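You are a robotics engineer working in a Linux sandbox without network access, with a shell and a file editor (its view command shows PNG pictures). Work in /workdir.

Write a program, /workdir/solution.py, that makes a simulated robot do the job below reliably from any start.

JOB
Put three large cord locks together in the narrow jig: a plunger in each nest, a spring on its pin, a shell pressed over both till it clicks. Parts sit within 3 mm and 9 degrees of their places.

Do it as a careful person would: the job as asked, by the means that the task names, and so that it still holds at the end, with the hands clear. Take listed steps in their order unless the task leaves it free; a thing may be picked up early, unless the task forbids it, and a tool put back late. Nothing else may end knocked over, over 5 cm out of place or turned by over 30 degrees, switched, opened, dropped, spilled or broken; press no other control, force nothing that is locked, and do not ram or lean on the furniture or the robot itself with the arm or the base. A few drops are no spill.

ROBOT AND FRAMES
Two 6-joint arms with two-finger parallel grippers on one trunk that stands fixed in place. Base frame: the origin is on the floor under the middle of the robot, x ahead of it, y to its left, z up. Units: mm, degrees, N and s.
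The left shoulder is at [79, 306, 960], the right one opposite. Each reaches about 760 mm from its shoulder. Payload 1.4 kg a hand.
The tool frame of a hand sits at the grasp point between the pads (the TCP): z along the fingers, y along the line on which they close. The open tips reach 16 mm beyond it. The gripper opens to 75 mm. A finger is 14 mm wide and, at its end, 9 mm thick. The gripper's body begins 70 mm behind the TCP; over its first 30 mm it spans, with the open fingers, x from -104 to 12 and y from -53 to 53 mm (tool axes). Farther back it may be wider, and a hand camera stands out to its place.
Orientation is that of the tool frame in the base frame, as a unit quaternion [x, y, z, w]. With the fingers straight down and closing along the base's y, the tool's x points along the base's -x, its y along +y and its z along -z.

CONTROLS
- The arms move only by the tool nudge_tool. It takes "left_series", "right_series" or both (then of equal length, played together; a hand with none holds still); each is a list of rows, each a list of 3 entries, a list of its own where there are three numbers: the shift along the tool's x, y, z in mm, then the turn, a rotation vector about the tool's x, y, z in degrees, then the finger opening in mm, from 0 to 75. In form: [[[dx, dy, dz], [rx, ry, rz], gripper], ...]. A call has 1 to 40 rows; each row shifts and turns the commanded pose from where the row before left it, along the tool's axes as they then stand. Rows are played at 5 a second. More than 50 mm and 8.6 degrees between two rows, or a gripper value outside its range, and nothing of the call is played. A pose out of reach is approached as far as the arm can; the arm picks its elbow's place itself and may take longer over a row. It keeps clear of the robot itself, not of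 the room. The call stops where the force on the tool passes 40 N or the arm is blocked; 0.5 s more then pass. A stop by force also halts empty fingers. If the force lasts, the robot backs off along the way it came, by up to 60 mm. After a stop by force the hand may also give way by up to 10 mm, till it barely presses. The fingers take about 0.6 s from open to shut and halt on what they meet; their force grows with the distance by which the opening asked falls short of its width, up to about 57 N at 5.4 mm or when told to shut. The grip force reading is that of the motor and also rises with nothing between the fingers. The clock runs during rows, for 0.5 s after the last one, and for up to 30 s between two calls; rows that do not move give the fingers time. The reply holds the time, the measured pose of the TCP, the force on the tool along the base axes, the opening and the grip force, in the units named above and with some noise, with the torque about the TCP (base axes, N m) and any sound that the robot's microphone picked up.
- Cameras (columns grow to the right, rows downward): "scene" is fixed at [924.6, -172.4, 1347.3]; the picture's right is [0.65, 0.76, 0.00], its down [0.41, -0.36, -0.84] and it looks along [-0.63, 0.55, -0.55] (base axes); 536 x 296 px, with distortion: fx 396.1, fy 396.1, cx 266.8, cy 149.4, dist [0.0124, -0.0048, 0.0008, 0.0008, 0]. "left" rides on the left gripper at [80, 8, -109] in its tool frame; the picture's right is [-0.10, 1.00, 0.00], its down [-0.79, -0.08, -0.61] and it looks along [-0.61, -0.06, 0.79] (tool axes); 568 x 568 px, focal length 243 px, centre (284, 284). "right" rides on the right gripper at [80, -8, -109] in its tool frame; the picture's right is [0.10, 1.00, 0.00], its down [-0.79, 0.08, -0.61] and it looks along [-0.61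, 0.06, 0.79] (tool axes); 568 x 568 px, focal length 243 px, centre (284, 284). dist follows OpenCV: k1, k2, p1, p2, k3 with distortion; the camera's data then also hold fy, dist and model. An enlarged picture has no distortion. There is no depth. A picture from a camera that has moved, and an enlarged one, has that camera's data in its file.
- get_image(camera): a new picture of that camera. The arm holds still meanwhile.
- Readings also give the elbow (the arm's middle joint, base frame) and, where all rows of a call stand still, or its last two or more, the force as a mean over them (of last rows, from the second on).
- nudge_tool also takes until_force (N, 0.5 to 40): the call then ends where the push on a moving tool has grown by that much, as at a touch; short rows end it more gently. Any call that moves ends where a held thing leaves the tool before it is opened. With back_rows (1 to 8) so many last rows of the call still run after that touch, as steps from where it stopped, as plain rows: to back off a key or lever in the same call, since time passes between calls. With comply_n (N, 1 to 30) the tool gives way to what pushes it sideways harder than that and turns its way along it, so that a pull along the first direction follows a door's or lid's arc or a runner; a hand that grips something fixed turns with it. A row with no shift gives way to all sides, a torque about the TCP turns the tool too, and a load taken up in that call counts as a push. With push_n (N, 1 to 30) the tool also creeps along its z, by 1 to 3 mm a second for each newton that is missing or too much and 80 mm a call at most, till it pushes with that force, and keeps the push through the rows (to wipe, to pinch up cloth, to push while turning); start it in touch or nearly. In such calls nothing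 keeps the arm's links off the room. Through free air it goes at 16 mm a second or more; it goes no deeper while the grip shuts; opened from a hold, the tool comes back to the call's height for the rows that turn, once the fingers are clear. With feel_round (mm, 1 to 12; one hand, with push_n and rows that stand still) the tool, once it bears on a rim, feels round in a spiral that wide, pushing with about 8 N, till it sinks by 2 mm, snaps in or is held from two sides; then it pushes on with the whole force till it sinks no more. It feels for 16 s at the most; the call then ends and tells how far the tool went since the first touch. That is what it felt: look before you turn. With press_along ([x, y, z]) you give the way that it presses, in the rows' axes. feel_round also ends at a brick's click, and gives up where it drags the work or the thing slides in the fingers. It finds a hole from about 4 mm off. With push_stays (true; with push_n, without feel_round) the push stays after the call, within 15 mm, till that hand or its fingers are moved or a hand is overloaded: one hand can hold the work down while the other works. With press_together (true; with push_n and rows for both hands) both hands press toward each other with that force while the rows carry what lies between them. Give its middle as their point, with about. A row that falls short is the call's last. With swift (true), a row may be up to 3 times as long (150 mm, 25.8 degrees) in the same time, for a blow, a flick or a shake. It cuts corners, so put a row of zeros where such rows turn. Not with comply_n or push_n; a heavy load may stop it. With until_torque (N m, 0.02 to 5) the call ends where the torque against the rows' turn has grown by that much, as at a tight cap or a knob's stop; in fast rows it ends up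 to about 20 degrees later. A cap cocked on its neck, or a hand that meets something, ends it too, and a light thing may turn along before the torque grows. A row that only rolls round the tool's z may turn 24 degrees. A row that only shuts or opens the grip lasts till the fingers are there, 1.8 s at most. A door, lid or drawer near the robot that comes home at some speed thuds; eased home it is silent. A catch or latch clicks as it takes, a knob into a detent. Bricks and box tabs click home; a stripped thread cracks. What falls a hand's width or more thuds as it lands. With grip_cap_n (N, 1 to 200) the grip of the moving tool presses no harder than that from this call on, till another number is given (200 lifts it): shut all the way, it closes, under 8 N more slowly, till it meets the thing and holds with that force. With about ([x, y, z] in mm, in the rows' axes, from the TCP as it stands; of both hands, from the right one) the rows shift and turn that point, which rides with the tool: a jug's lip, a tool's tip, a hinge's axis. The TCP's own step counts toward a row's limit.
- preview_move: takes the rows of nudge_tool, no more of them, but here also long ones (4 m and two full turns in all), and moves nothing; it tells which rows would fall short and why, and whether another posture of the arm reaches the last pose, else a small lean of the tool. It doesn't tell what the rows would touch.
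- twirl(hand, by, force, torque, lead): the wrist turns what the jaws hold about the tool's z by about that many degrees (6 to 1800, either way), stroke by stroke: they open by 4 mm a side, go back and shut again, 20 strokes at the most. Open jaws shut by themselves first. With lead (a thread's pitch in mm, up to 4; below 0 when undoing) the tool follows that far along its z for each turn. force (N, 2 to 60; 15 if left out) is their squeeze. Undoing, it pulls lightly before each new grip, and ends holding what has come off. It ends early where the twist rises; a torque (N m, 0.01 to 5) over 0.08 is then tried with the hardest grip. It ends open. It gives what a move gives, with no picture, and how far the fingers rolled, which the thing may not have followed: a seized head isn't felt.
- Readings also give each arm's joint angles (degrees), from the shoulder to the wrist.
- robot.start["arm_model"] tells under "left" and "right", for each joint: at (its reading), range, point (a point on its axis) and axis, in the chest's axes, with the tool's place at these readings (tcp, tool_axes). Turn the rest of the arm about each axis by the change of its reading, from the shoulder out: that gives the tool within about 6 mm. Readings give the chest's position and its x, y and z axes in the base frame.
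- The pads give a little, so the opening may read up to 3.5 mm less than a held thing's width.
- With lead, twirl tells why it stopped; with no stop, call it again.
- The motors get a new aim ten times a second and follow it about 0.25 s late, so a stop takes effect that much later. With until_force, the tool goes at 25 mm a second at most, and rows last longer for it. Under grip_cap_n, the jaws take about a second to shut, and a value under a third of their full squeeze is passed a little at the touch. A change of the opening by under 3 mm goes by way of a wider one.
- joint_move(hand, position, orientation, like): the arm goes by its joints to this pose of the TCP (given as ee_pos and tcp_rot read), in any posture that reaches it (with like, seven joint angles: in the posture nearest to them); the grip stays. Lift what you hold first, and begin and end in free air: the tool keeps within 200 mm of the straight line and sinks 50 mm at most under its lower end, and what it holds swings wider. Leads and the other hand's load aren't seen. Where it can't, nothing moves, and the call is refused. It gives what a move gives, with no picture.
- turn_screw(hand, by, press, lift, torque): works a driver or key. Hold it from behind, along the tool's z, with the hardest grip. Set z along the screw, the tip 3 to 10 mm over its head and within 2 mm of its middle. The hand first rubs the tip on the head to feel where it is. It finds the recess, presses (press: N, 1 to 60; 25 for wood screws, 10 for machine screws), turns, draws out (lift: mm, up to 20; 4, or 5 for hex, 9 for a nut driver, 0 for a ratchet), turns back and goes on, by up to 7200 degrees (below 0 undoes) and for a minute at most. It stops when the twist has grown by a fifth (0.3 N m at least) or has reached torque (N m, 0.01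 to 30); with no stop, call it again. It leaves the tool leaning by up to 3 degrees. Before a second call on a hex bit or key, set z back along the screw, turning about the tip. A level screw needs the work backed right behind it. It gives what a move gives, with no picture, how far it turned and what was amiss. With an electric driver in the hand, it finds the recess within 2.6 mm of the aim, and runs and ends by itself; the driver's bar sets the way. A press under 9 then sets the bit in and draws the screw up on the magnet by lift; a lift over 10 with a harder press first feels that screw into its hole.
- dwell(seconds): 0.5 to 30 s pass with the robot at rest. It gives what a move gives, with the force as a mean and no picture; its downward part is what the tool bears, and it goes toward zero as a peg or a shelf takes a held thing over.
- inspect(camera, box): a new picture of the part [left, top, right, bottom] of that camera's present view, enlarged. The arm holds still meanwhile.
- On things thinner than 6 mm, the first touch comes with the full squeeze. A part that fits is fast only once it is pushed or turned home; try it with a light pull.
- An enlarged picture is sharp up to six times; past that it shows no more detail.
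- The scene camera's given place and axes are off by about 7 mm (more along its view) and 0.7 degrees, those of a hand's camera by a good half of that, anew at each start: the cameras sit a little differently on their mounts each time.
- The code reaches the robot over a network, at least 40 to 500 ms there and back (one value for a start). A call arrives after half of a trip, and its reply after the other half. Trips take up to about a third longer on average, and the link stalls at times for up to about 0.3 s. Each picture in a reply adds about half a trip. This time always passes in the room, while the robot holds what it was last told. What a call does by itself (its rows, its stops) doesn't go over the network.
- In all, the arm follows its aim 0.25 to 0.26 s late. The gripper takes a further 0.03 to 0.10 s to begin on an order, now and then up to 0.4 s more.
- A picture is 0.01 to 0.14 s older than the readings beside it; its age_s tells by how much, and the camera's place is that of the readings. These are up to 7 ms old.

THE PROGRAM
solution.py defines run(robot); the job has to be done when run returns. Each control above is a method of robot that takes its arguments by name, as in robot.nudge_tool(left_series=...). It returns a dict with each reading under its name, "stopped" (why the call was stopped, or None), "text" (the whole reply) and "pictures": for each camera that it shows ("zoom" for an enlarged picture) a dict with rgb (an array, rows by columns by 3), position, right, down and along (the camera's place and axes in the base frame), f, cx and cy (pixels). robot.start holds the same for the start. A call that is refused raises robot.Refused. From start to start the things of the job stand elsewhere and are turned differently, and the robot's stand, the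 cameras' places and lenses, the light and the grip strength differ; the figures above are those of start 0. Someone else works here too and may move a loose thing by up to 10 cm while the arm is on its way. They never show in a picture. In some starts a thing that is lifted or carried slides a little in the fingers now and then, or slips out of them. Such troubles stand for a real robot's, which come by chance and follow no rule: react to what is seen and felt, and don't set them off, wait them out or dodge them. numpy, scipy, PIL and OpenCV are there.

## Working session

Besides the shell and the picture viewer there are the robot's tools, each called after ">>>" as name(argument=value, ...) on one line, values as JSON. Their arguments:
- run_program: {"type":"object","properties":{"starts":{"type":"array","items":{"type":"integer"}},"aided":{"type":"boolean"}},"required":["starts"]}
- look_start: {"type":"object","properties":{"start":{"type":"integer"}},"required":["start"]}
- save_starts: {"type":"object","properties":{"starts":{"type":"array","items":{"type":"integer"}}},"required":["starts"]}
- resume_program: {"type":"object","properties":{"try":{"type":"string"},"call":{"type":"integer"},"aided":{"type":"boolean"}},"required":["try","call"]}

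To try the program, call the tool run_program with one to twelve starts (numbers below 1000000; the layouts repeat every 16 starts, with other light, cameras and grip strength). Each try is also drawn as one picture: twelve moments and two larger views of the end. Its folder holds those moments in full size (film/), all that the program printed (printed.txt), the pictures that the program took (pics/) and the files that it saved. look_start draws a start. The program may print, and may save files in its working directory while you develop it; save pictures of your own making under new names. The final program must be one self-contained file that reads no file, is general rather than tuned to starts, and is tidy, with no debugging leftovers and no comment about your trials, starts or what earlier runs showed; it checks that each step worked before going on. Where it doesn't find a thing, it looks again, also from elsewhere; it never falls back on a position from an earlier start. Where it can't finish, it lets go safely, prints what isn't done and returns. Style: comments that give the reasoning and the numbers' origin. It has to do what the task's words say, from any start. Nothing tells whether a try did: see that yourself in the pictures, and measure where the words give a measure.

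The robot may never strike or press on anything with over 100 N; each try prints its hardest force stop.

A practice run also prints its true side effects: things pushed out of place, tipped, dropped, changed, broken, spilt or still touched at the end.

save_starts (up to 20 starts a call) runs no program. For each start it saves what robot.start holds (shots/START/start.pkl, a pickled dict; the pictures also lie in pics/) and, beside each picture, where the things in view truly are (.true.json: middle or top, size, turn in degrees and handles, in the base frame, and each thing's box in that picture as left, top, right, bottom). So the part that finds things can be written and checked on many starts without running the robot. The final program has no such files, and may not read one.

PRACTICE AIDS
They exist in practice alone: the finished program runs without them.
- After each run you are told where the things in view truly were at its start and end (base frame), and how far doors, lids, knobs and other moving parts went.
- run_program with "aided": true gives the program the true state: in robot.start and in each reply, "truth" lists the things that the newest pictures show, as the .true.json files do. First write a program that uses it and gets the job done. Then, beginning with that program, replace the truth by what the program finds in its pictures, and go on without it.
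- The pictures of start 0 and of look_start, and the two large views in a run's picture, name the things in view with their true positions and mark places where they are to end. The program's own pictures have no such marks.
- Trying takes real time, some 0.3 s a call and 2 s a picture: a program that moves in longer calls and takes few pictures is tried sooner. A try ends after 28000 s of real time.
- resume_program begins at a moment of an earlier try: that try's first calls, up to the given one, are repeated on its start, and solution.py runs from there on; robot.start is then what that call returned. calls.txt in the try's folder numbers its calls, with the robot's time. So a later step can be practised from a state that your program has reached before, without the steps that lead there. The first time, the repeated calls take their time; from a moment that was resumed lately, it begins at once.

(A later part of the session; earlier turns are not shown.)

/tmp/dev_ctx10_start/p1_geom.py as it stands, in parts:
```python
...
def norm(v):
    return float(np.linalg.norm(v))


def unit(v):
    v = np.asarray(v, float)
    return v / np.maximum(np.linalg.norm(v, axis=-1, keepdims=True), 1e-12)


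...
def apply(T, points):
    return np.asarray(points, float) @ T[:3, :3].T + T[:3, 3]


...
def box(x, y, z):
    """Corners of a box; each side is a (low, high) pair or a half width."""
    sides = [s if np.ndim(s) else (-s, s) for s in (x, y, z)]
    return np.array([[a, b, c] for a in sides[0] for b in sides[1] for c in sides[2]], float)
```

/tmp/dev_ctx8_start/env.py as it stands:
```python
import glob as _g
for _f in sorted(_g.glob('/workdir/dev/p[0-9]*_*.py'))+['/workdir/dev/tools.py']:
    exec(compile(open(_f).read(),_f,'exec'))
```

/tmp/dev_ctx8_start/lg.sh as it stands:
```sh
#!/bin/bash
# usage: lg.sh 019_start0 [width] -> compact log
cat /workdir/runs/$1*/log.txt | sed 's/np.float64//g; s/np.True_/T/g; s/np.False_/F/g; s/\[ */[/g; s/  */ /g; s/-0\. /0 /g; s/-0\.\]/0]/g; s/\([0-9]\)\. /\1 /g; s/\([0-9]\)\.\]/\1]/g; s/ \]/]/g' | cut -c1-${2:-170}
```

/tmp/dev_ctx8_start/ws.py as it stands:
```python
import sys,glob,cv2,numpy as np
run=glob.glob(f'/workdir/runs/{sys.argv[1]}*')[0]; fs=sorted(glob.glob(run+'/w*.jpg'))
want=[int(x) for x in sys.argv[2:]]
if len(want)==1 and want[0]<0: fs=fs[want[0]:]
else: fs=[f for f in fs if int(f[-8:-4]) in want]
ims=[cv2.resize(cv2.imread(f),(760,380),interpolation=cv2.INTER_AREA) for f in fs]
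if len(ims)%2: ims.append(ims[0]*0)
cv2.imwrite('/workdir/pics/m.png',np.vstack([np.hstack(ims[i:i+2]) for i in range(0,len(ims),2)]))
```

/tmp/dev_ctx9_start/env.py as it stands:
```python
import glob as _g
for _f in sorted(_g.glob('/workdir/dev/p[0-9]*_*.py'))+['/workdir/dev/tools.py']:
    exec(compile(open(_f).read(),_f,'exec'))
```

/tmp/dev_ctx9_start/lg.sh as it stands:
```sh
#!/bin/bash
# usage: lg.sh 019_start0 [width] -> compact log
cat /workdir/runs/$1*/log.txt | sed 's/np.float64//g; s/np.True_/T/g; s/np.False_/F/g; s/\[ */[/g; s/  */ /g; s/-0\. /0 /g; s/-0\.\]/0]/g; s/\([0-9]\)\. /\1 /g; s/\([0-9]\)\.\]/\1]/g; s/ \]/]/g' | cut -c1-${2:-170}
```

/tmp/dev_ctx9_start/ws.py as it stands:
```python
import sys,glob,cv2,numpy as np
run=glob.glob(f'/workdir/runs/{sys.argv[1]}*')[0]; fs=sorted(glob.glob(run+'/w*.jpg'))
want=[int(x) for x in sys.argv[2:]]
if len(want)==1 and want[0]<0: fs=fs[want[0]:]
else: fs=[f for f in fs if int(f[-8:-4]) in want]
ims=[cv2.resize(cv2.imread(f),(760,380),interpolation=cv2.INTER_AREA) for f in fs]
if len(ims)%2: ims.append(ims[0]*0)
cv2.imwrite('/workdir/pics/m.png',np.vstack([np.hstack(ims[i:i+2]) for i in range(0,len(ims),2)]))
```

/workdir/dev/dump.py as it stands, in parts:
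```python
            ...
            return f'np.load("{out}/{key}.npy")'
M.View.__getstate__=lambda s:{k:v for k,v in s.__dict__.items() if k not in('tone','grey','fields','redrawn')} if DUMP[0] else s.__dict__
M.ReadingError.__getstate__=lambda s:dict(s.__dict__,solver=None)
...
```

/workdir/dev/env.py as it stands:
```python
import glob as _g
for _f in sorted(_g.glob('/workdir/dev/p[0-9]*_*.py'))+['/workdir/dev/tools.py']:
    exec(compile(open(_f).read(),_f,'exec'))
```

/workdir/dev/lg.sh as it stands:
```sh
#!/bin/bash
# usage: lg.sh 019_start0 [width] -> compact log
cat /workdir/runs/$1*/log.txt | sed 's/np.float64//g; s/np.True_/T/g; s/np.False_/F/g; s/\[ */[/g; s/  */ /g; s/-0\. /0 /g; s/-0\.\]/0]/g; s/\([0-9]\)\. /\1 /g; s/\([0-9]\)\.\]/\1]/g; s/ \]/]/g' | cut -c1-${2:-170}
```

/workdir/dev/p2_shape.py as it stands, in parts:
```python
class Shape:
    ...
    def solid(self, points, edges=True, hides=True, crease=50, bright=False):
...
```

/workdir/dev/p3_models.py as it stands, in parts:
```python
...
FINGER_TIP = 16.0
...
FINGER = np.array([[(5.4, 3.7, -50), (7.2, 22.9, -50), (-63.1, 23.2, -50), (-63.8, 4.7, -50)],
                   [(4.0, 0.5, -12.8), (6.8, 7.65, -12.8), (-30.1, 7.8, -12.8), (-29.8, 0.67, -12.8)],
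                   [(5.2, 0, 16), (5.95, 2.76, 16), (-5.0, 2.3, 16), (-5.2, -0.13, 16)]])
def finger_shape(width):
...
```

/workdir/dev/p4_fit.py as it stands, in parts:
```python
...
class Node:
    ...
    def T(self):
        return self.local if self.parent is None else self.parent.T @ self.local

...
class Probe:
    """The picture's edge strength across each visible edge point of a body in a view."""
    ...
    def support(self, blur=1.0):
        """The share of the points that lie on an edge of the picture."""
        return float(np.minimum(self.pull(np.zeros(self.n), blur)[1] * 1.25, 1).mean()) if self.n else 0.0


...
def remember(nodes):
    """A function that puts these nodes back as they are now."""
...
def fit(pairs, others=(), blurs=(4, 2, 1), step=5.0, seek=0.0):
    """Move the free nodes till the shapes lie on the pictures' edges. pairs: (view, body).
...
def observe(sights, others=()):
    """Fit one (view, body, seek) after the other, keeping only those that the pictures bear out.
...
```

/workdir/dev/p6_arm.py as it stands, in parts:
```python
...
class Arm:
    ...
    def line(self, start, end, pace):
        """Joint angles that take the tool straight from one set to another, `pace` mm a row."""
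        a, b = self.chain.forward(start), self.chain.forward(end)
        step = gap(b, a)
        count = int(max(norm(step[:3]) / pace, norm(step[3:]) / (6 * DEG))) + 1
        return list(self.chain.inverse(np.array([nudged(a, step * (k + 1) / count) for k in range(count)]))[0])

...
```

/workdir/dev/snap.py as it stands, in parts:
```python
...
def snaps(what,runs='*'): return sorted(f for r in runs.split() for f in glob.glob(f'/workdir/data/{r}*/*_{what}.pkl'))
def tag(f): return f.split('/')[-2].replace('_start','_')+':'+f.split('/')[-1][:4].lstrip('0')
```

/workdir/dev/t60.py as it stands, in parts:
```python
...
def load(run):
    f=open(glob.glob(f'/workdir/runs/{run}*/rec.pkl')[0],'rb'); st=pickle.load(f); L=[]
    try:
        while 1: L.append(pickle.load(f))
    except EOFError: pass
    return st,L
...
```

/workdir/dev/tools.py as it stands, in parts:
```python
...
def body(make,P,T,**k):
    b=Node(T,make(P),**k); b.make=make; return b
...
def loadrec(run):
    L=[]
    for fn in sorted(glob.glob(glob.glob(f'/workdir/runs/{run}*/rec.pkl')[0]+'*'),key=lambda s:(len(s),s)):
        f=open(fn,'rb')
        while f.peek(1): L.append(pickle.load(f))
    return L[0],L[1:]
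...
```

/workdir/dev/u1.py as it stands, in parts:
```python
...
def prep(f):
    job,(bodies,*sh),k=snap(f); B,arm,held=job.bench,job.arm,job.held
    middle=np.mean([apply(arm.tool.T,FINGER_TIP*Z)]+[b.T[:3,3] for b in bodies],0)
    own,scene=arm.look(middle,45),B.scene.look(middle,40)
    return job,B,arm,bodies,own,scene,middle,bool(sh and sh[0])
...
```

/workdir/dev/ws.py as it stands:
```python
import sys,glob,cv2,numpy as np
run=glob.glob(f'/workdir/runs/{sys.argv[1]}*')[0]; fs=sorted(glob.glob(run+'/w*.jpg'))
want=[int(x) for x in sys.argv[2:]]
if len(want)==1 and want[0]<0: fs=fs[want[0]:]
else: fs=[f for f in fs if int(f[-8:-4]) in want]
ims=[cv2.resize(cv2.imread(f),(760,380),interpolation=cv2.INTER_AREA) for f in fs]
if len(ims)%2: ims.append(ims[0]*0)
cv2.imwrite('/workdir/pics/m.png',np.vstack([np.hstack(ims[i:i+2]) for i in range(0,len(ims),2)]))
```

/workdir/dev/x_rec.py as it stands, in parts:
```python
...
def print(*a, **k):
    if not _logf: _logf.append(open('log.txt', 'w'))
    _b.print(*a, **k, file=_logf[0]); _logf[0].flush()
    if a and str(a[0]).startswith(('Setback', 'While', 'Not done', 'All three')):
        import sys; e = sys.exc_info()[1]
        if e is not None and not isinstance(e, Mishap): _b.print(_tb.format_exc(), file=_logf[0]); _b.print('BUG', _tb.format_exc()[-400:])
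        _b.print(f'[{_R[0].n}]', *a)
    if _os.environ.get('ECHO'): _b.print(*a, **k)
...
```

View /workdir/pics/m.png

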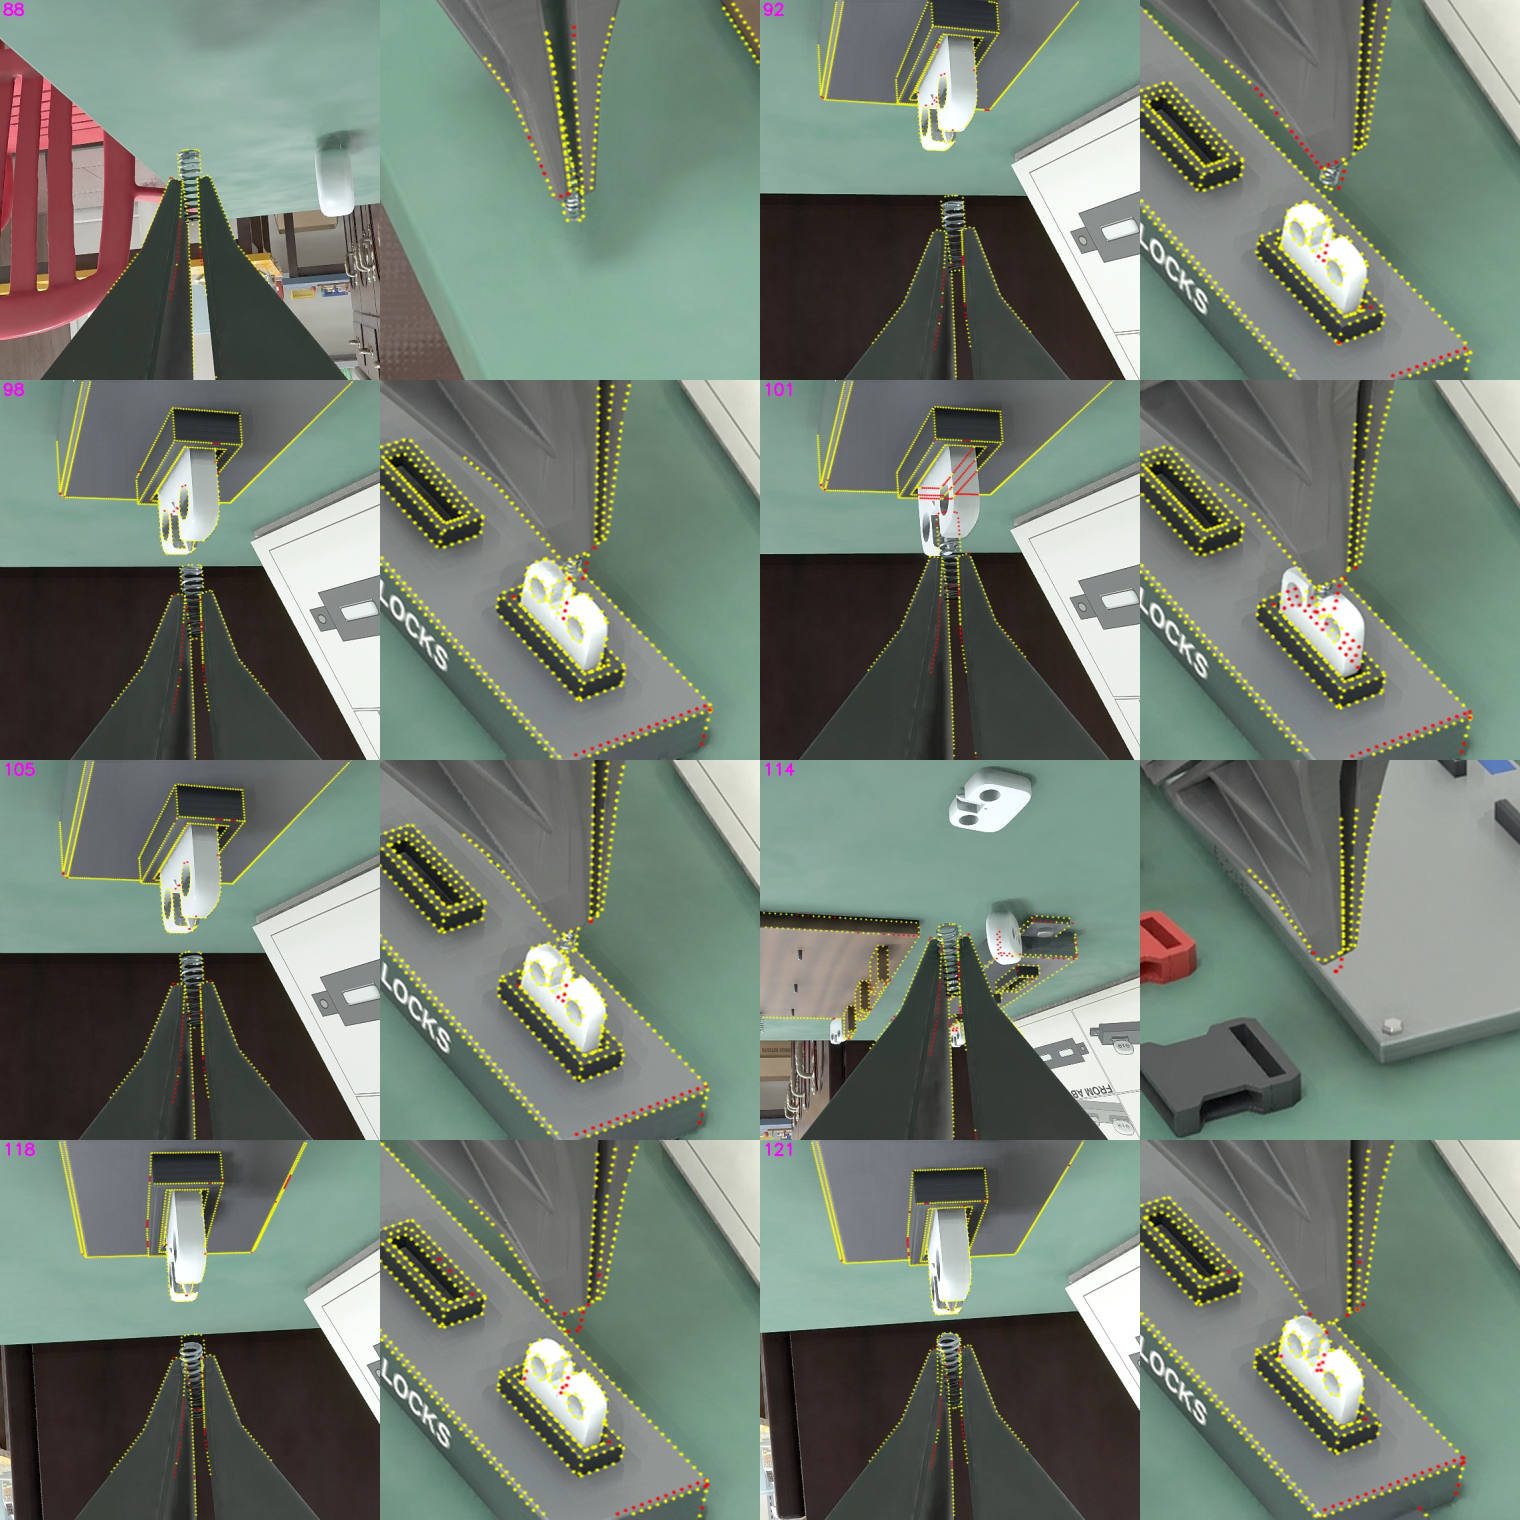

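```bash
cd /workdir/dev; cat > rp.py <<'EOF'
# usage: rp.py <run> <from> <to> : rows and readings of the nudge calls
from env import *
st,L=loadrec(sys.argv[1])
for n in range(int(sys.argv[2]),int(sys.argv[3])+1):
    nm,k,r=L[n-1]
    if nm=='nudge_tool':
        h=list(k)[0].split('_')[0]; rows=k[h+'_series']
        print(n,h,len(rows),'len',round(sum(norm(x[0]) for x in rows)),'pos',r[h+'_ee_pos'],'q',r[h+'_joint angles'],'F',r[h+'_ft_force'],r['stopped'] and 'STOP')
EOF
python rp.py 028_start20 102 111; python ws.py 028_start22 112 501 508 569 593 596; ./lg.sh 028_start20 150 | awk '/FETCH shell 2 t=365/{f=1} f' | grep -v "^ fix\|^ obs\|^ seek\|spring?\|^ at\|^ grip\|^ slide" | cut -c1-120
```

```text
102 left 3 len 17 pos [657.8, -12.6, 818.9] q [27.5, 69.3, 0.0, 45.9, 13.5, 90.8, 5.0] F [3.6, -2.9, -4.0] None
103 left 8 len 43 pos [654.7, -13.3, 822.2] q [27.7, 67.0, 0.0, 50.7, 9.7, 90.9, 5.0] F [-8.2, 4.3, 1.9] None
106 left 19 len 128 pos [615.9, 9.1, 782.9] q [27.2, 59.4, 0.0, 75.9, -8.2, 89.7, 4.4] F [-7.3, 4.0, 20.6] None
107 left 40 len 320 pos [306.8, 166.9, 783.0] q [27.5, 6.5, 0.0, 161.9, -28.8, 90.1, 5.4] F [3.4, -2.3, -1.6] None
108 left 40 len 327 pos [306.0, 167.3, 783.1] q [27.5, 6.3, 0.0, 162.2, -29.0, 90.1, 5.4] F [3.3, -1.4, -3.9] None
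109 left 39 len 272 pos [306.0, 167.3, 783.2] q [27.5, 6.3, 0.0, 162.2, -29.0, 90.1, 5.4] F [3.3, -1.8, -3.6] None
110 left 34 len 238 pos [322.3, 163.4, 764.2] q [26.7, 16.6, 0.0, 161.3, -40.7, 90.0, 5.2] F [1.5, -2.1, -3.5] STOP
111 left 20 len 79 pos [324.2, 163.1, 842.4] q [26.6, -8.3, 0.0, 155.5, -10.4, 89.9, 4.9] F [0.4, 0.0, -3.8] None
FETCH shell 2 t=365 call 205
 grasp left cost 3.4 (seat 2.8) [-124.2 -30.2 14] axis [0 -1 0] tilt 46 rough False stroke None cpu 0
 confirm 211 shell [-125.2 -29.3 13.4] up [0.1 0 1] doubt 0.0 nest None home False moved [-0.1 1.3 -0.6]
 grasp left cost 3.3 (seat 2.8) [-125.2 -29.3 13.4] axis [0 -1 0] tilt 44 rough False stroke None cpu 0
 target t=393 final True [68.1 0 38.3] up [0 0 1] tilt 52 cpu 0
 bear 245 10 [5.2 -3 7.7] snap
 bear 246 0 [-6.8 2.9 0.4] None
 examine 250 2 [('shell', True, True, '[0.2 0.3 -0.1]'), ('plunger', True, False, '[-0.5 0 -0.3]'), ('spring', True, Fal
FETCH plunger 1 t=440 call 250
 grasp right cost 11.7 (seat 0.2) [153.8 -94 11.4] axis [1 0 0] tilt 36 rough False stroke None cpu 17
 confirm 259 plunger [153.6 -94.1 11.3] up [0 0 1] doubt 0.0 nest None home False moved [-0.2 0 -0.1]
 grasp right cost 11.5 (seat 0.2) [153.6 -94.1 11.3] axis [1 0 0] tilt 39 rough False stroke None cpu 0
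 target t=502 final False [10 -259 11.4] up [0 0 1] tilt 39 cpu 0
Setback: the plunger does not lie where it was seen
review t=527
 note 302 cpu 10 unsure set()
 found plunger [11 -258.1 11.4] up [0 0 1] doubt 3.0 nest None home False
FETCH plunger 1 t=532 call 302
 grasp left cost 5.0 (seat 0.2) [11 -258.1 11.4] axis [0 -1 0] tilt 45 rough False stroke None cpu 0
 confirm 308 plunger [10.6 -258.2 12] up [0 0 1] doubt 0.0 nest None home False moved [-0.3 0.2 0.6]
 grasp left cost 2.5 (seat 0.2) [10.6 -258.2 12] axis [0 -1 0] tilt 45 rough False stroke None cpu 0
 target t=580 final True [0 0 28.8] up [0 0 1] tilt 45 cpu 0
 examine 343 1 [('plunger', True, False, '[0 0 -0.4]')]
FETCH spring 1 t=612 call 343
 grasp right cost 5.9 (seat 0.2) [90.6 -163.8 17.4] axis [-0.6 0.8 0] tilt 45 rough False stroke None cpu 0
 confirm 350 spring [90.3 -163.9 17.3] up [0 0 1] doubt 0.0 nest None home False moved [-0.3 0.2 -0.1]
 grasp right cost 5.9 (seat 0.2) [90.3 -163.9 17.3] axis [-0.6 0.8 0] tilt 45 rough False stroke None cpu 0
 target t=653 final True [0 0 40.2] up [0 0 1] tilt 45 cpu 0
 BLOCKED
 examine 402 1 [('plunger', True, False, '[0.2 0 -0.2]'), ('spring', True, False, '[0.3 0 -0.2]')]
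FETCH shell 1 t=719 call 402
 grasp left cost 3.9 (seat 1.5) [-152.3 -206.7 14] axis [0 1 0] tilt 42 rough False stroke None cpu 0
 confirm 409 shell [-151.8 -206.9 14.5] up [0.1 0 1] doubt 0.0 nest None home False moved [0.2 -0.5 0.5]
 grasp left cost 3.9 (seat 1.5) [-151.8 -206.9 14.5] axis [0 1 0] tilt 42 rough False stroke None cpu 0
 BLOCKED
 target t=768 final False [-200 -199 14] up [0 0 1] tilt 31 cpu 9
 confirm 440 shell [-201 -198.2 14] up [-0.1 0 1] doubt 0.0 nest None home False moved [0.1 1.7 0.3]
FETCH shell 1 t=801 call 440
 grasp left cost 1.9 (seat 1.5) [-201 -198.2 14] axis [0 -1 0] tilt 42 rough False stroke None cpu 0
 confirm 444 shell [-201.1 -198.2 14] up [-0.1 0 1] doubt 0.0 nest None home False moved [-0.1 0 0]
 grasp left cost 1.9 (seat 1.5) [-201.1 -198.2 14] axis [0 -1 0] tilt 42 rough False stroke None cpu 0
 target t=821 final True [0.3 0 38.2] up [0 0 1] tilt 36 cpu 0
 bear 479 10 [4.3 -2.5 11.4] snap
 bear 480 0 [5.9 -3.3 3.2] None
 examine 484 1 [('shell', True, True, '[0 0.3 -0.3]'), ('plunger', True, False, '[0 0.3 -0.3]'), ('spring', True, False,
FETCH plunger 0 t=875 call 484
 grasp left cost 14.7 (seat 0.0) [-235.8 -77.5 3.1] axis [-1 0 0] tilt 48 rough False stroke None cpu 21
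 confirm 490 plunger [-235.3 -77.7 3.3] up [0 1 0] doubt 0.0 nest None home False moved [0.2 -0.5 0.2]
 grasp left cost 14.5 (seat 0.0) [-235.3 -77.7 3.3] axis [-1 0 0] tilt 48 rough False stroke None cpu 0
 target t=922 final True [-68.5 0 28.8] up [0 0 1] tilt 42 cpu 0
 examine 529 0 [('plunger', True, False, '[-0.2 -0.1 0.2]')]
FETCH spring 0 t=975 call 529
 grasp left cost 3.8 (seat 0.0) [-98.3 -259.8 2.9] axis [1 0 0] tilt 45 rough False stroke None cpu 0
 MOVED board [1.4 -4 0] [0 0 0]
 confirm 535 spring [-98.5 -259.5 2.3] up [0 1 0] doubt 0.0 nest None home False moved [0.1 0.3 -0.5]
 grasp left cost 4.1 (seat 0.0) [-98.5 -259.5 2.3] axis [1 0 0] tilt 45 rough False stroke None cpu 0
 BLOCKED
 target t=1016 final True [-68.7 -0.3 40.7] up [0 0 -1] tilt 44 cpu 0
 BLOCKED
 BLOCKED
 BLOCKED
 BLOCKED
 BLOCKED
 BLOCKED
 examine 654 0 [('plunger', True, False, '[-0.3 -0.3 -0.3]'), ('spring', True, False, '[-0.2 -0.3 -0.3]')]
 examine 654 0 [('plunger', True, False, '[-0.3 -0.3 -0.3]'), ('spring', True, False, '[-0.2 -0.3 -0.3]')]
FETCH shell 0 t=1192 call 654
 grasp left cost 4.0 (seat 1.1) [96.8 -241.1 14.1] axis [0 -1 0] tilt 50 rough False stroke None cpu 0
 confirm 661 shell [96.8 -241.3 14.6] up [0.1 0 -1] doubt 1.6 nest None home False moved [-0.1 -0.1 0.6]
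 grasp right cost 27.9 (seat 1.1) [96.8 -241.3 14.6] axis [1 0 0] tilt 54 rough False stroke None cpu 6
FETCH shell 0 t=1210 call 661
 grasp right cost 27.9 (seat 1.1) [96.8 -241.3 14.6] axis [1 0 0] tilt 54 rough False stroke None cpu 7
 confirm 668 shell [96.8 -241.1 14.5] up [0.1 0 1] doubt 0.0 nest None home False moved [0.1 0.1 -0.2]
 grasp left cost 4.4 (seat 1.1) [96.8 -241.1 14.5] axis [0 -1 0] tilt 47 rough False stroke None cpu 0
 target t=1277 final True [-68.7 -0.3 38.1] up [0 0 1] tilt 56 cpu 0
 bear 707 10 [-5.1 1.7 9] snap
 bear 708 0 [-3.7 2.2 0.6] None
 examine 712 0 [('shell', True, True, '[-0.1 0.3 -0.3]'), ('plunger', True, False, '[-0.5 -0.1 -0.4]'), ('spring', True,
review t=1328
 note 727 cpu 12 unsure set()
All three cord locks are put together.
END 728 1359.8
```

View /workdir/pics/m.png

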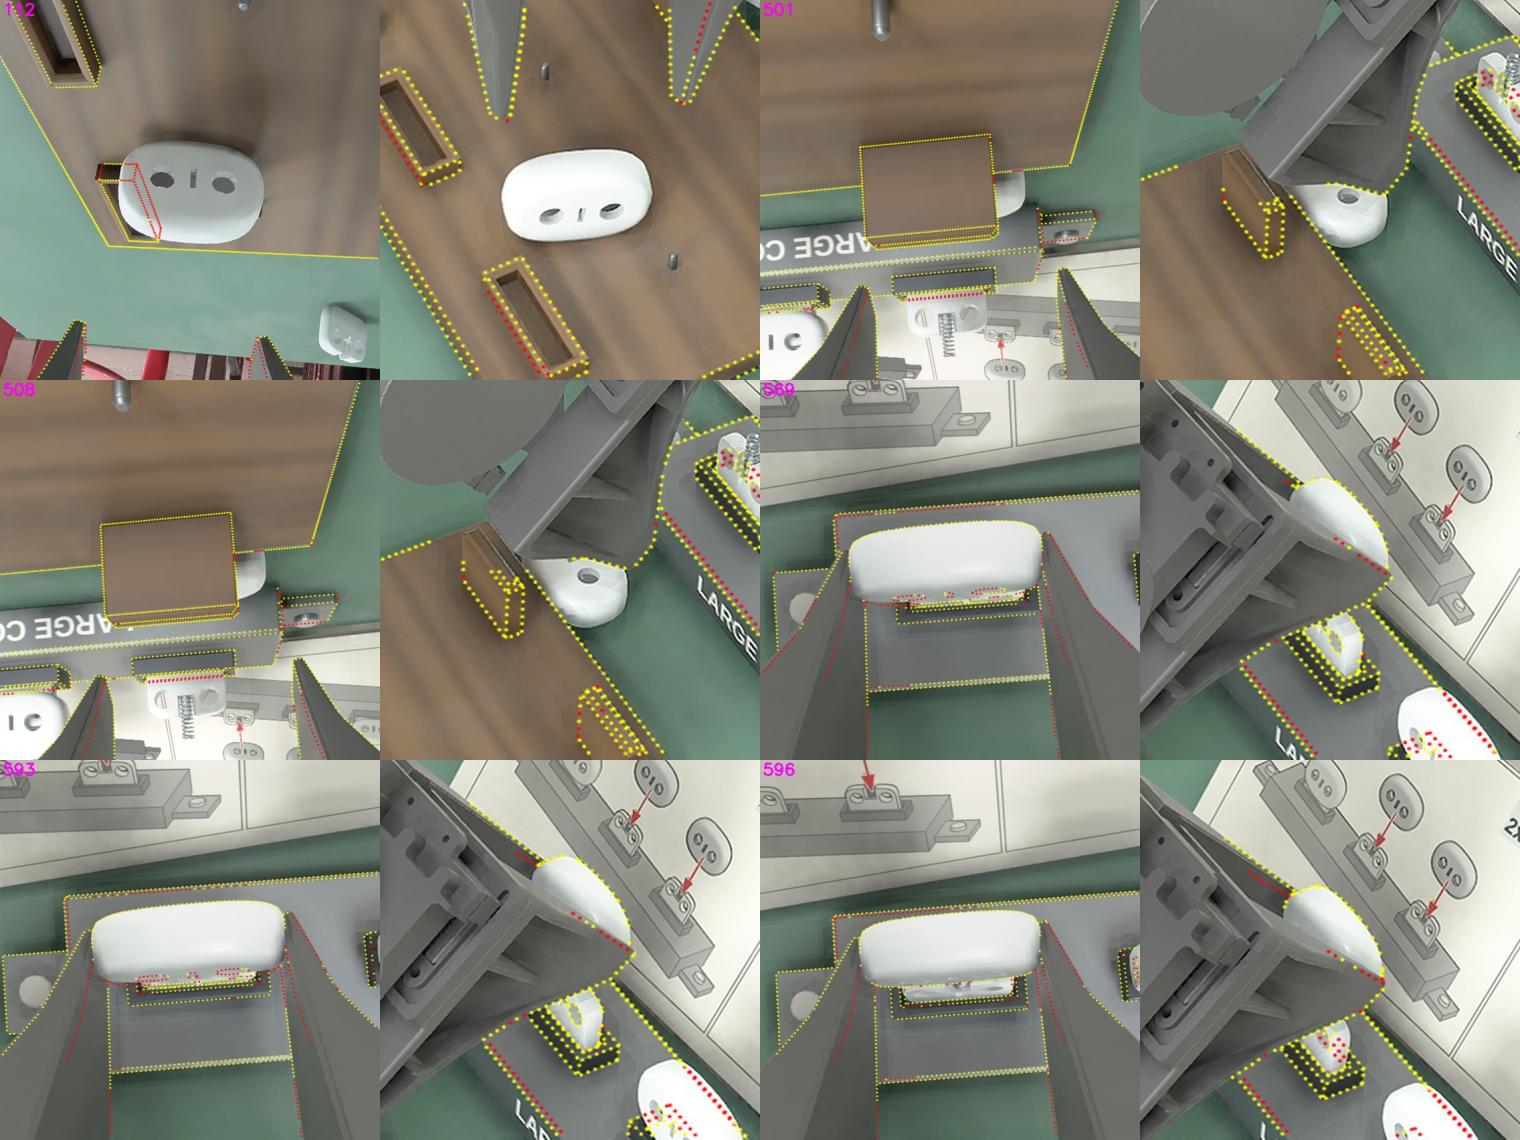

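```bash
cd /workdir/dev; ./lg.sh 028_start20 170 | grep "^ obs" | grep -v "brdo-" | awk '/brdo/{printf "%s:%s ", $2, $4}'; echo; ./lg.sh 028_start20 170 | awk '/FETCH spring 0 t=975/{f=1} /FETCH shell 0 t=1192/{f=0} f' | grep -v "^ fix" | sed 's/ brdo-//' | cut -c1-130; python ws.py 028_start20 286 548 551 555 564 650 654 661
```

```text
33:brdo94 36:brdo94 39:brdo94 42:brdo90 46:brdo95 76:brdo95 114:brdo92 170:brdo85 211:brdo60 259:brdo86 262:brdo79 265:brdo77 268:brdo0 272:brdo87 276:brdo95 279:brdo86 286:brdo93 308:brdo95 319:brdo98 327:brdo0 331:brdo0 336:brdo0 339:brdo0 343:brdo0 343:brdo0 350:brdo77 353:brdo89 356:brdo86 359:brdo88 363:brdo81 409:brdo95 412:brdo93 415:brdo93 419:brdo93 422:brdo93 426:brdo91 458:brdo65 462:brdo68 468:brdo72 471:brdo77 474:brdo74 477:brdo71 484:brdo82 484:brdo82 564:brdo60 568:brdo0 571:brdo0 575:brdo0 582:brdo0 587:brdo0 590:brdo0 595:brdo0 598:brdo0 603:brdo0 606:brdo0 611:brdo0 614:brdo0 618:brdo0 621:brdo0 624:brdo0 628:brdo0 631:brdo0 634:brdo0 637:brdo0 642:brdo0 645:brdo0 649:brdo0 649:brdo0 661:brdo85 668:brdo94 674:brdo94 677:brdo93 680:brdo91 684:brdo87 689:brdo83 692:brdo78 696:brdo77 699:brdo75 702:brdo78 705:brdo80 712:brdo84 712:brdo84 
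FETCH spring 0 t=975 call 529
 grasp left cost 3.8 (seat 0.0) [-98.3 -259.8 2.9] axis [1 0 0] tilt 45 rough False stroke None cpu 0
 MOVED board [1.4 -4 0] [0 0 0]
 obs 535 jigo- fngs0 m-1.1+0.0
 obs 535 spo100 sps99 | sp [0.6 -2.4 -0.3] [-0.1 -0.1 -2.9]
 confirm 535 spring [-98.5 -259.5 2.3] up [0 1 0] doubt 0.0 nest None home False moved [0.1 0.3 -0.5]
 grasp left cost 4.1 (seat 0.0) [-98.5 -259.5 2.3] axis [1 0 0] tilt 45 rough False stroke None cpu 0
 obs 538 jigo- fngs76 sps100 spo100 m-1.1+0.0
 at 8.9 miss [-2.1 -1.1 0.6 -0.4 -0.2 -0.1] side -1.3 F3 n1 
 obs 542 jigo- fngs0 sps100 spo100 m-1.1-0.0
 at 8.9 miss [0.7 0.3 -0.7 -0.5 0.2 -0.2] side 0.5 F1 n2 
 obs 545 jigo- fngs76 sps99 spo100 m-1.1+0.0
 at 0.0 miss [-0.4 0.4 -1.7 -0.6 0.3 0.1] side 0.5 F9 n1 
 BLOCKED
 obs 549 jigo- fngs75 sps100 spo100 m-1.1-0.0
 at 8.9 miss [1 1.3 0 -0.8 0.1 -0.1] side 1.4 F3 n1 
 obs 552 jigo- fngs0 sps100 spo100 m-1.1+0.0
 at 8.9 miss [0 -0.6 -0.8 -0.7 0.2 0] side -0.5 F3 n1 
 obs 555 jigo- fngs79 sps100 spo100 m-1.1-0.0
 at 0.0 miss [-1.1 -0.6 -1 -0.7 0.2 0.1] side -0.6 F6 n1 
 grip 556 0 3.6 
 obs 559 jigo- fngs87 sps98 spo100 | sp [-2.2 0 2.2] [0 0 0] m-1.0-0.0
 target t=1016 final True [-68.7 -0.3 40.7] up [0 0 -1] tilt 44 cpu 0
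 obs 564 jigo94 brdo60 fngs96 pls92 plo96 sps95 spo72 | sp [1.8 0 -1.8] [0 0 0] | tool [-1.2 1.9 -0.6] [-0.4 -0.2 0.1] m-1.3+0.9
 obs 568 jigo93 brdo0 fngs96 pls92 plo96 sps99 spo73 m-1.2+0.9
 at 12.3 miss [0.8 0.7 1.4 0.3 -0.5 0] side 0.0 F0 n2 
 obs 571 jigo93 brdo0 fngs96 sps93 spo71 m-1.1+0.6
 at 5.0 miss [2.7 0.3 4.1 -0.5 -0.6 0] side -1.5 F3 n1 
 BLOCKED
 obs 575 jigo93 brdo0 fngs97 pls93 plo95 sps100 spo74 m-1.0+0.6
 at 12.3 miss [-0.1 1.2 -1.3 0.1 0.5 0.1] side 1.0 F2 n1 
 obs 582 jigo93 brdo0 fngs97 pls90 plo96 sps97 spo75 m-1.0+0.4
 at 12.3 miss [0 1.2 1.4 0.3 0.3 0.1] side 0.9 F2 n5 
 obs 587 jigo94 brdo0 fngs96 pls90 plo98 sps99 spo76 m-0.9+0.4
 at 12.3 miss [0 1 0.4 0.2 0.4 0.1] side 0.8 F3 n3 
 obs 590 jigo94 brdo0 fngs95 pls90 plo99 sps94 spo76 m-0.9+0.5
 at 12.3 miss [-0.4 0.7 1.1 0.1 0.6 0.1] side 0.8 F2 n1 
 obs 595 jigo93 brdo0 fngs97 pls90 plo98 sps100 spo78 m-0.8+0.4
 at 12.3 miss [-0.1 0.5 -0.3 0.4 0.2 0] side 0.5 F2 n3 
 obs 598 jigo93 brdo0 fngs96 sps95 spo77 m-0.8+0.1
 at 5.0 miss [1.9 0.2 3.8 0 -0.3 0] side -1.0 F4 n1 
 BLOCKED
 obs 603 jigo93 brdo0 fngs96 pls93 plo94 sps93 spo70 m-0.7+0.5
 seek spring 0.72 [-0.5 0 -0.3 -0.3 -3.6 -0.3] cpu 1.2
 at 12.3 miss [-0.3 0.2 -0.2 0.2 0.4 -0.1] side 0.3 F1 n2 
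 obs 606 jigo93 brdo0 fngs97 sps96 spo72 m-0.7+0.1
 at 5.0 miss [1.6 0.2 4 -0.2 -0.4 -0.1] side -0.9 F4 n1 
 BLOCKED
 obs 611 jigo94 brdo0 fngs96 pls91 plo96 sps98 spo68 m-0.7+0.4
 seek spring 0.65 [1.7 -0.3 0.3 0 13.2 0] cpu 1.4
 at 12.3 miss [-0.3 -0.2 -0.8 0.5 0.3 -0.1] side 0.0 F3 n2 
 obs 614 jigo94 brdo0 fngs96 sps93 spo75 m-0.6+0.2
 at 5.0 miss [2.4 -0.1 3.9 0 -0.2 -0.2] side -1.6 F5 n1 
 BLOCKED
 obs 618 jigo94 brdo0 fngs96 pls93 plo93 sps98 spo64 m-0.6+0.4
 seek spring 0.73 [1.3 -0.4 0.1 -1.2 7.4 -1] cpu 1.2
 at 12.3 miss [-0.2 0.9 -0.1 0.7 0.2 -0.2] side 0.9 F2 n1 
 obs 621 jigo93 brdo0 fngs96 pls93 plo94 sps99 spo70 m-0.6+0.3
 at 12.3 miss [0 0.1 -0.6 0.7 0.6 -0.3] side 0.1 F2 n1 
 obs 624 jigo92 brdo0 fngs96 sps95 spo76 m-0.5+0.1
 at 5.0 miss [1.4 -0.3 3.7 0.4 0 -0.4] side -1.1 F4 n1 
 BLOCKED
 obs 628 jigo93 brdo0 fngs95 pls92 plo100 sps100 spo62 | sp [1 0 -1] [0 0 0] m-0.6+0.3
 seek spring 0.73 [0.1 0.3 0.1 0.8 -6 0.9] cpu 1.2
 at 12.3 miss [-0.1 1.7 1.5 0.6 0.5 0.1] side 1.3 F2 n1 
 obs 631 jigo93 brdo0 fngs96 pls93 plo98 sps98 spo74 m-0.6+0.4
 at 12.3 miss [-0.4 0.8 0.2 0.4 0.8 0.1] side 0.8 F2 n1 
 obs 634 jigo93 brdo0 fngs97 pls93 plo97 sps95 spo72 | sp [-0.8 0 0.8] [0 0 0] m-0.7+0.4
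 at 12.3 miss [0 0.2 -1.2 0.5 0.7 0] side 0.2 F3 n1 
 obs 637 jigo94 brdo0 fngs97 sps97 spo79 m-0.6+0.1
 at 5.0 miss [1.7 -0.3 3.9 -0.1 0 0] side -1.3 F4 n1 
 BLOCKED
 obs 642 jigo93 brdo0 fngs97 pls92 plo99 sps97 spo60 m-0.6+0.3
 seek spring 0.72 [1.7 -0.5 0.3 -0.9 13.3 -0.6] cpu 1.3
 at 12.3 miss [0.5 -0.1 -0.4 0.5 0.5 -0.2] side -0.4 F3 n2 
 obs 645 jigo93 brdo0 fngs94 sps88 spo79 m-0.5+0.3
 at 5.0 miss [0.7 -0.1 0.9 0.4 0.7 -0.2] side -0.5 F2 n1 
 grip 646 12.7 12.6 
 obs 649 jigo91 brdo0 fngs95 m-0.6-0.1
 seek shell 0.58 [4.6 1.2 -12.8 -1.5 8 -1] cpu 0.6
 seek plunger 0.98 [-0.5 -0.1 -4.5 -0.4 -0.8 0.1] cpu 0.7
 obs 649 jigo91 brdo0 fngs95 pls97 plo97 m-0.6-0.1
 spring? None [1 1 0.99 0.03 0.02 0.59 0.68]
 obs 654 jigo92 fngs- m-0.6+0.0
 seek shell 0.26 [3.6 0 -5 0.2 0.4 0] cpu 0.8
 seek plunger 0.91 [-0.3 -0.3 -4.3 0.3 0.3 0.3] cpu 0.8
 obs 654 jigo91 fngs- pls97 plo91 m-0.6+0.0
 spring? True [0.98 1 0.97 0 0 0 0]
 examine 654 0 [('plunger', True, False, '[-0.3 -0.3 -0.3]'), ('spring', True, False, '[-0.2 -0.3 -0.3]')]
 examine 654 0 [('plunger', True, False, '[-0.3 -0.3 -0.3]'), ('spring', True, False, '[-0.2 -0.3 -0.3]')]
```

View /workdir/pics/m.png

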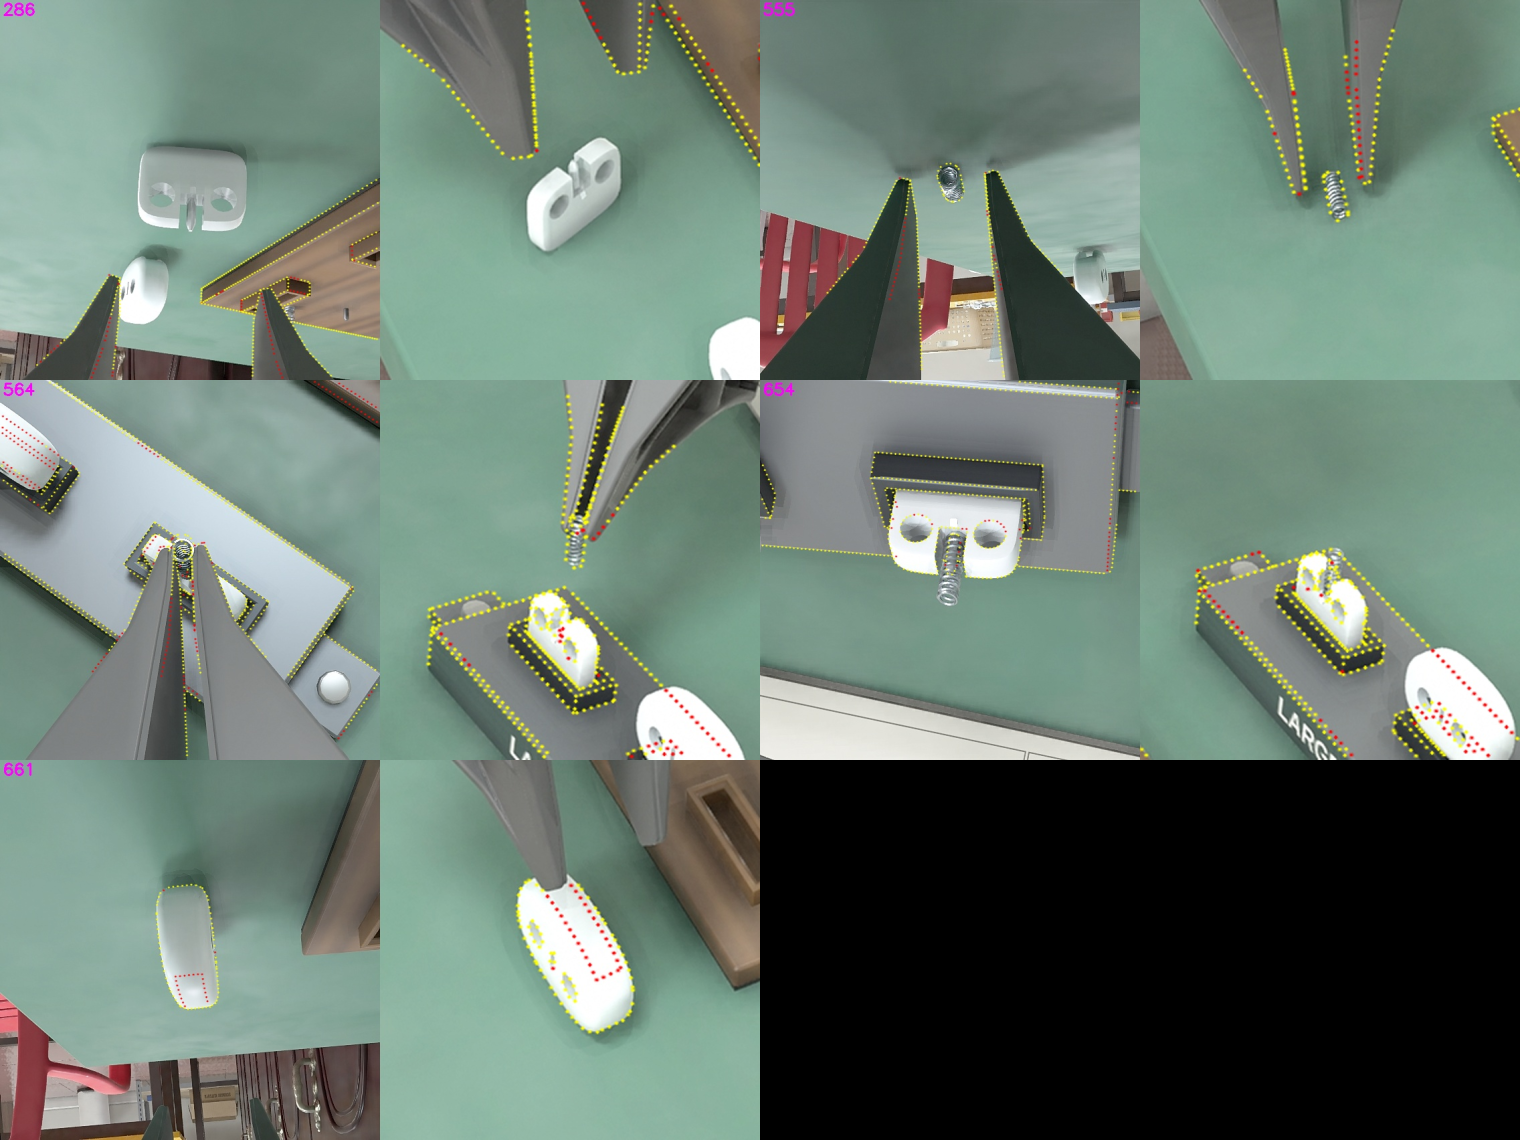

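```bash
cd /workdir/dev; export OMP_NUM_THREADS=1; rm -rf ../data/022* ../data/026* ; sed -i "s/if k not in('tone','grey','fields','redrawn')/if k not in('tone','grey','white','fields','redrawn')/" dump.py; (timeout 570 python dump.py 028_start20 > /tmp/a.txt 2>&1 &) ; timeout 570 python dump.py 028_start22 2>&1 | tail -3; sleep 20; tail -3 /tmp/a.txt
```

```text
[648] All three cord locks are put together.
calls 648 time 1239.7 setbacks {2: 1, 0: 2} MB 270 cpu 471
028_start22 done 648
```

```bash
cd /workdir/dev; export OMP_NUM_THREADS=1; cat /tmp/a.txt | tail -1; cat > v2.py <<'EOF'
from snap import *
from u1 import prep
def variant(width,corners):
    s=finger_shape(width)
    for side in(-1,1):
        for c,facing in corners: s.line((FINGER[:,c]+Y*width/2)*[1,side,1],facing-side*Y)
        s.solid(box((-70,8),side*(width/2+np.array([0,27])),(-75,-49)),edges=False)
    return s.solid(box((-104,12),56,(-110,-62)),edges=False).solid(box((-80,-8),36,(-260,-100)),edges=False)
out=[]
for f in snaps('watch',sys.argv[1])[::2]:
    job,B,arm,bodies,own,scene,middle,sh=prep(f)
    tip=lambda:apply(arm.tool.T,FINGER_TIP*Z); los=unit(tip()-own.cam.T[:3,3])
    pairs=[(own,b) for b in(B.jig,B.board) if Probe(own,b,B.things,2,3.).n>=10]
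    r=observe([(v,b,2) for v,b in pairs],B.things); pairs=[p for p,x in zip(pairs,r) if x]
    t1=tip(); back=remember([arm.tool,arm.mount,arm.camera.node]); row=[]
    for corners in([],[(0,X)]):
      for seek in(0,3):
        arm.body.shape=variant(arm.width,corners); pr=fit(pairs+[(scene,arm.body)],B.things,step=4.,seek=seek); row.append(((tip()-t1)@los,norm(tip()-t1),pr[-1].support(),pr[-1].n)); back()
    out.append((tag(f),len(pairs),np.array(row)))
pickle.dump(out,open(f'/tmp/v2_{sys.argv[1]}.pkl','wb'))
EOF
timeout 500 python v2.py 028_start20 & timeout 500 python v2.py 028_start22; wait; python - <<'EOF'
import pickle,numpy as np
np.set_printoptions(precision=2,suppress=True,linewidth=200)
o=pickle.load(open('/tmp/v2_028_start20.pkl','rb'))+pickle.load(open('/tmp/v2_028_start22.pkl','rb'))
o=[x for x in o if x[2][0,3]>=10]; A=np.array([x[2] for x in o]); print(len(o))
for k,n in enumerate(('none s0','none s3','front s0','front s3')): print(n,'support pct',np.percentile(A[:,k,2],[2,5,10,25,50]),'<.75:',(A[:,k,2]<.75).sum(),'|d| pct',np.percentile(A[:,k,1],[50,90,97,100]))
for t,n,r in o:
    if np.ptp(r[:,0])>0.7 or r[:,2].min()<.75: print(t,n,' | '.join(f'{a:.1f} s{s*100:.0f} n{m:.0f}' for a,b,s,m in r))
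EOF
```

```text
028_start20 done 728
116
none s0 support pct [0.72 0.8  0.83 0.86 0.92] <.75: 5 |d| pct [0.23 0.68 1.1  2.73]
none s3 support pct [0.72 0.8  0.83 0.86 0.92] <.75: 5 |d| pct [0.24 0.64 1.11 2.91]
front s0 support pct [0.72 0.74 0.79 0.86 0.92] <.75: 7 |d| pct [0.25 0.68 1.1  2.73]
front s3 support pct [0.72 0.74 0.79 0.85 0.92] <.75: 7 |d| pct [0.25 0.64 1.11 2.91]
028_20:266 1 0.8 s52 n46 | 0.7 s48 n46 | 0.8 s52 n46 | 0.7 s48 n46
028_20:317 1 0.5 s74 n112 | 0.5 s74 n112 | 0.5 s74 n112 | 0.5 s74 n112
028_22:161 1 0.3 s71 n59 | 0.3 s71 n59 | 0.3 s71 n59 | 0.3 s71 n59
028_22:420 1 0.0 s74 n71 | 0.0 s74 n71 | 0.0 s74 n71 | 0.0 s74 n71
028_22:529 1 -0.1 s65 n43 | -0.1 s65 n43 | -0.1 s65 n43 | -0.1 s65 n43
028_22:573 1 0.2 s82 n68 | 0.2 s82 n68 | 0.2 s72 n80 | 0.2 s72 n80
028_22:594 1 -0.1 s82 n65 | -0.1 s82 n65 | -0.2 s74 n74 | -0.2 s74 n74
```

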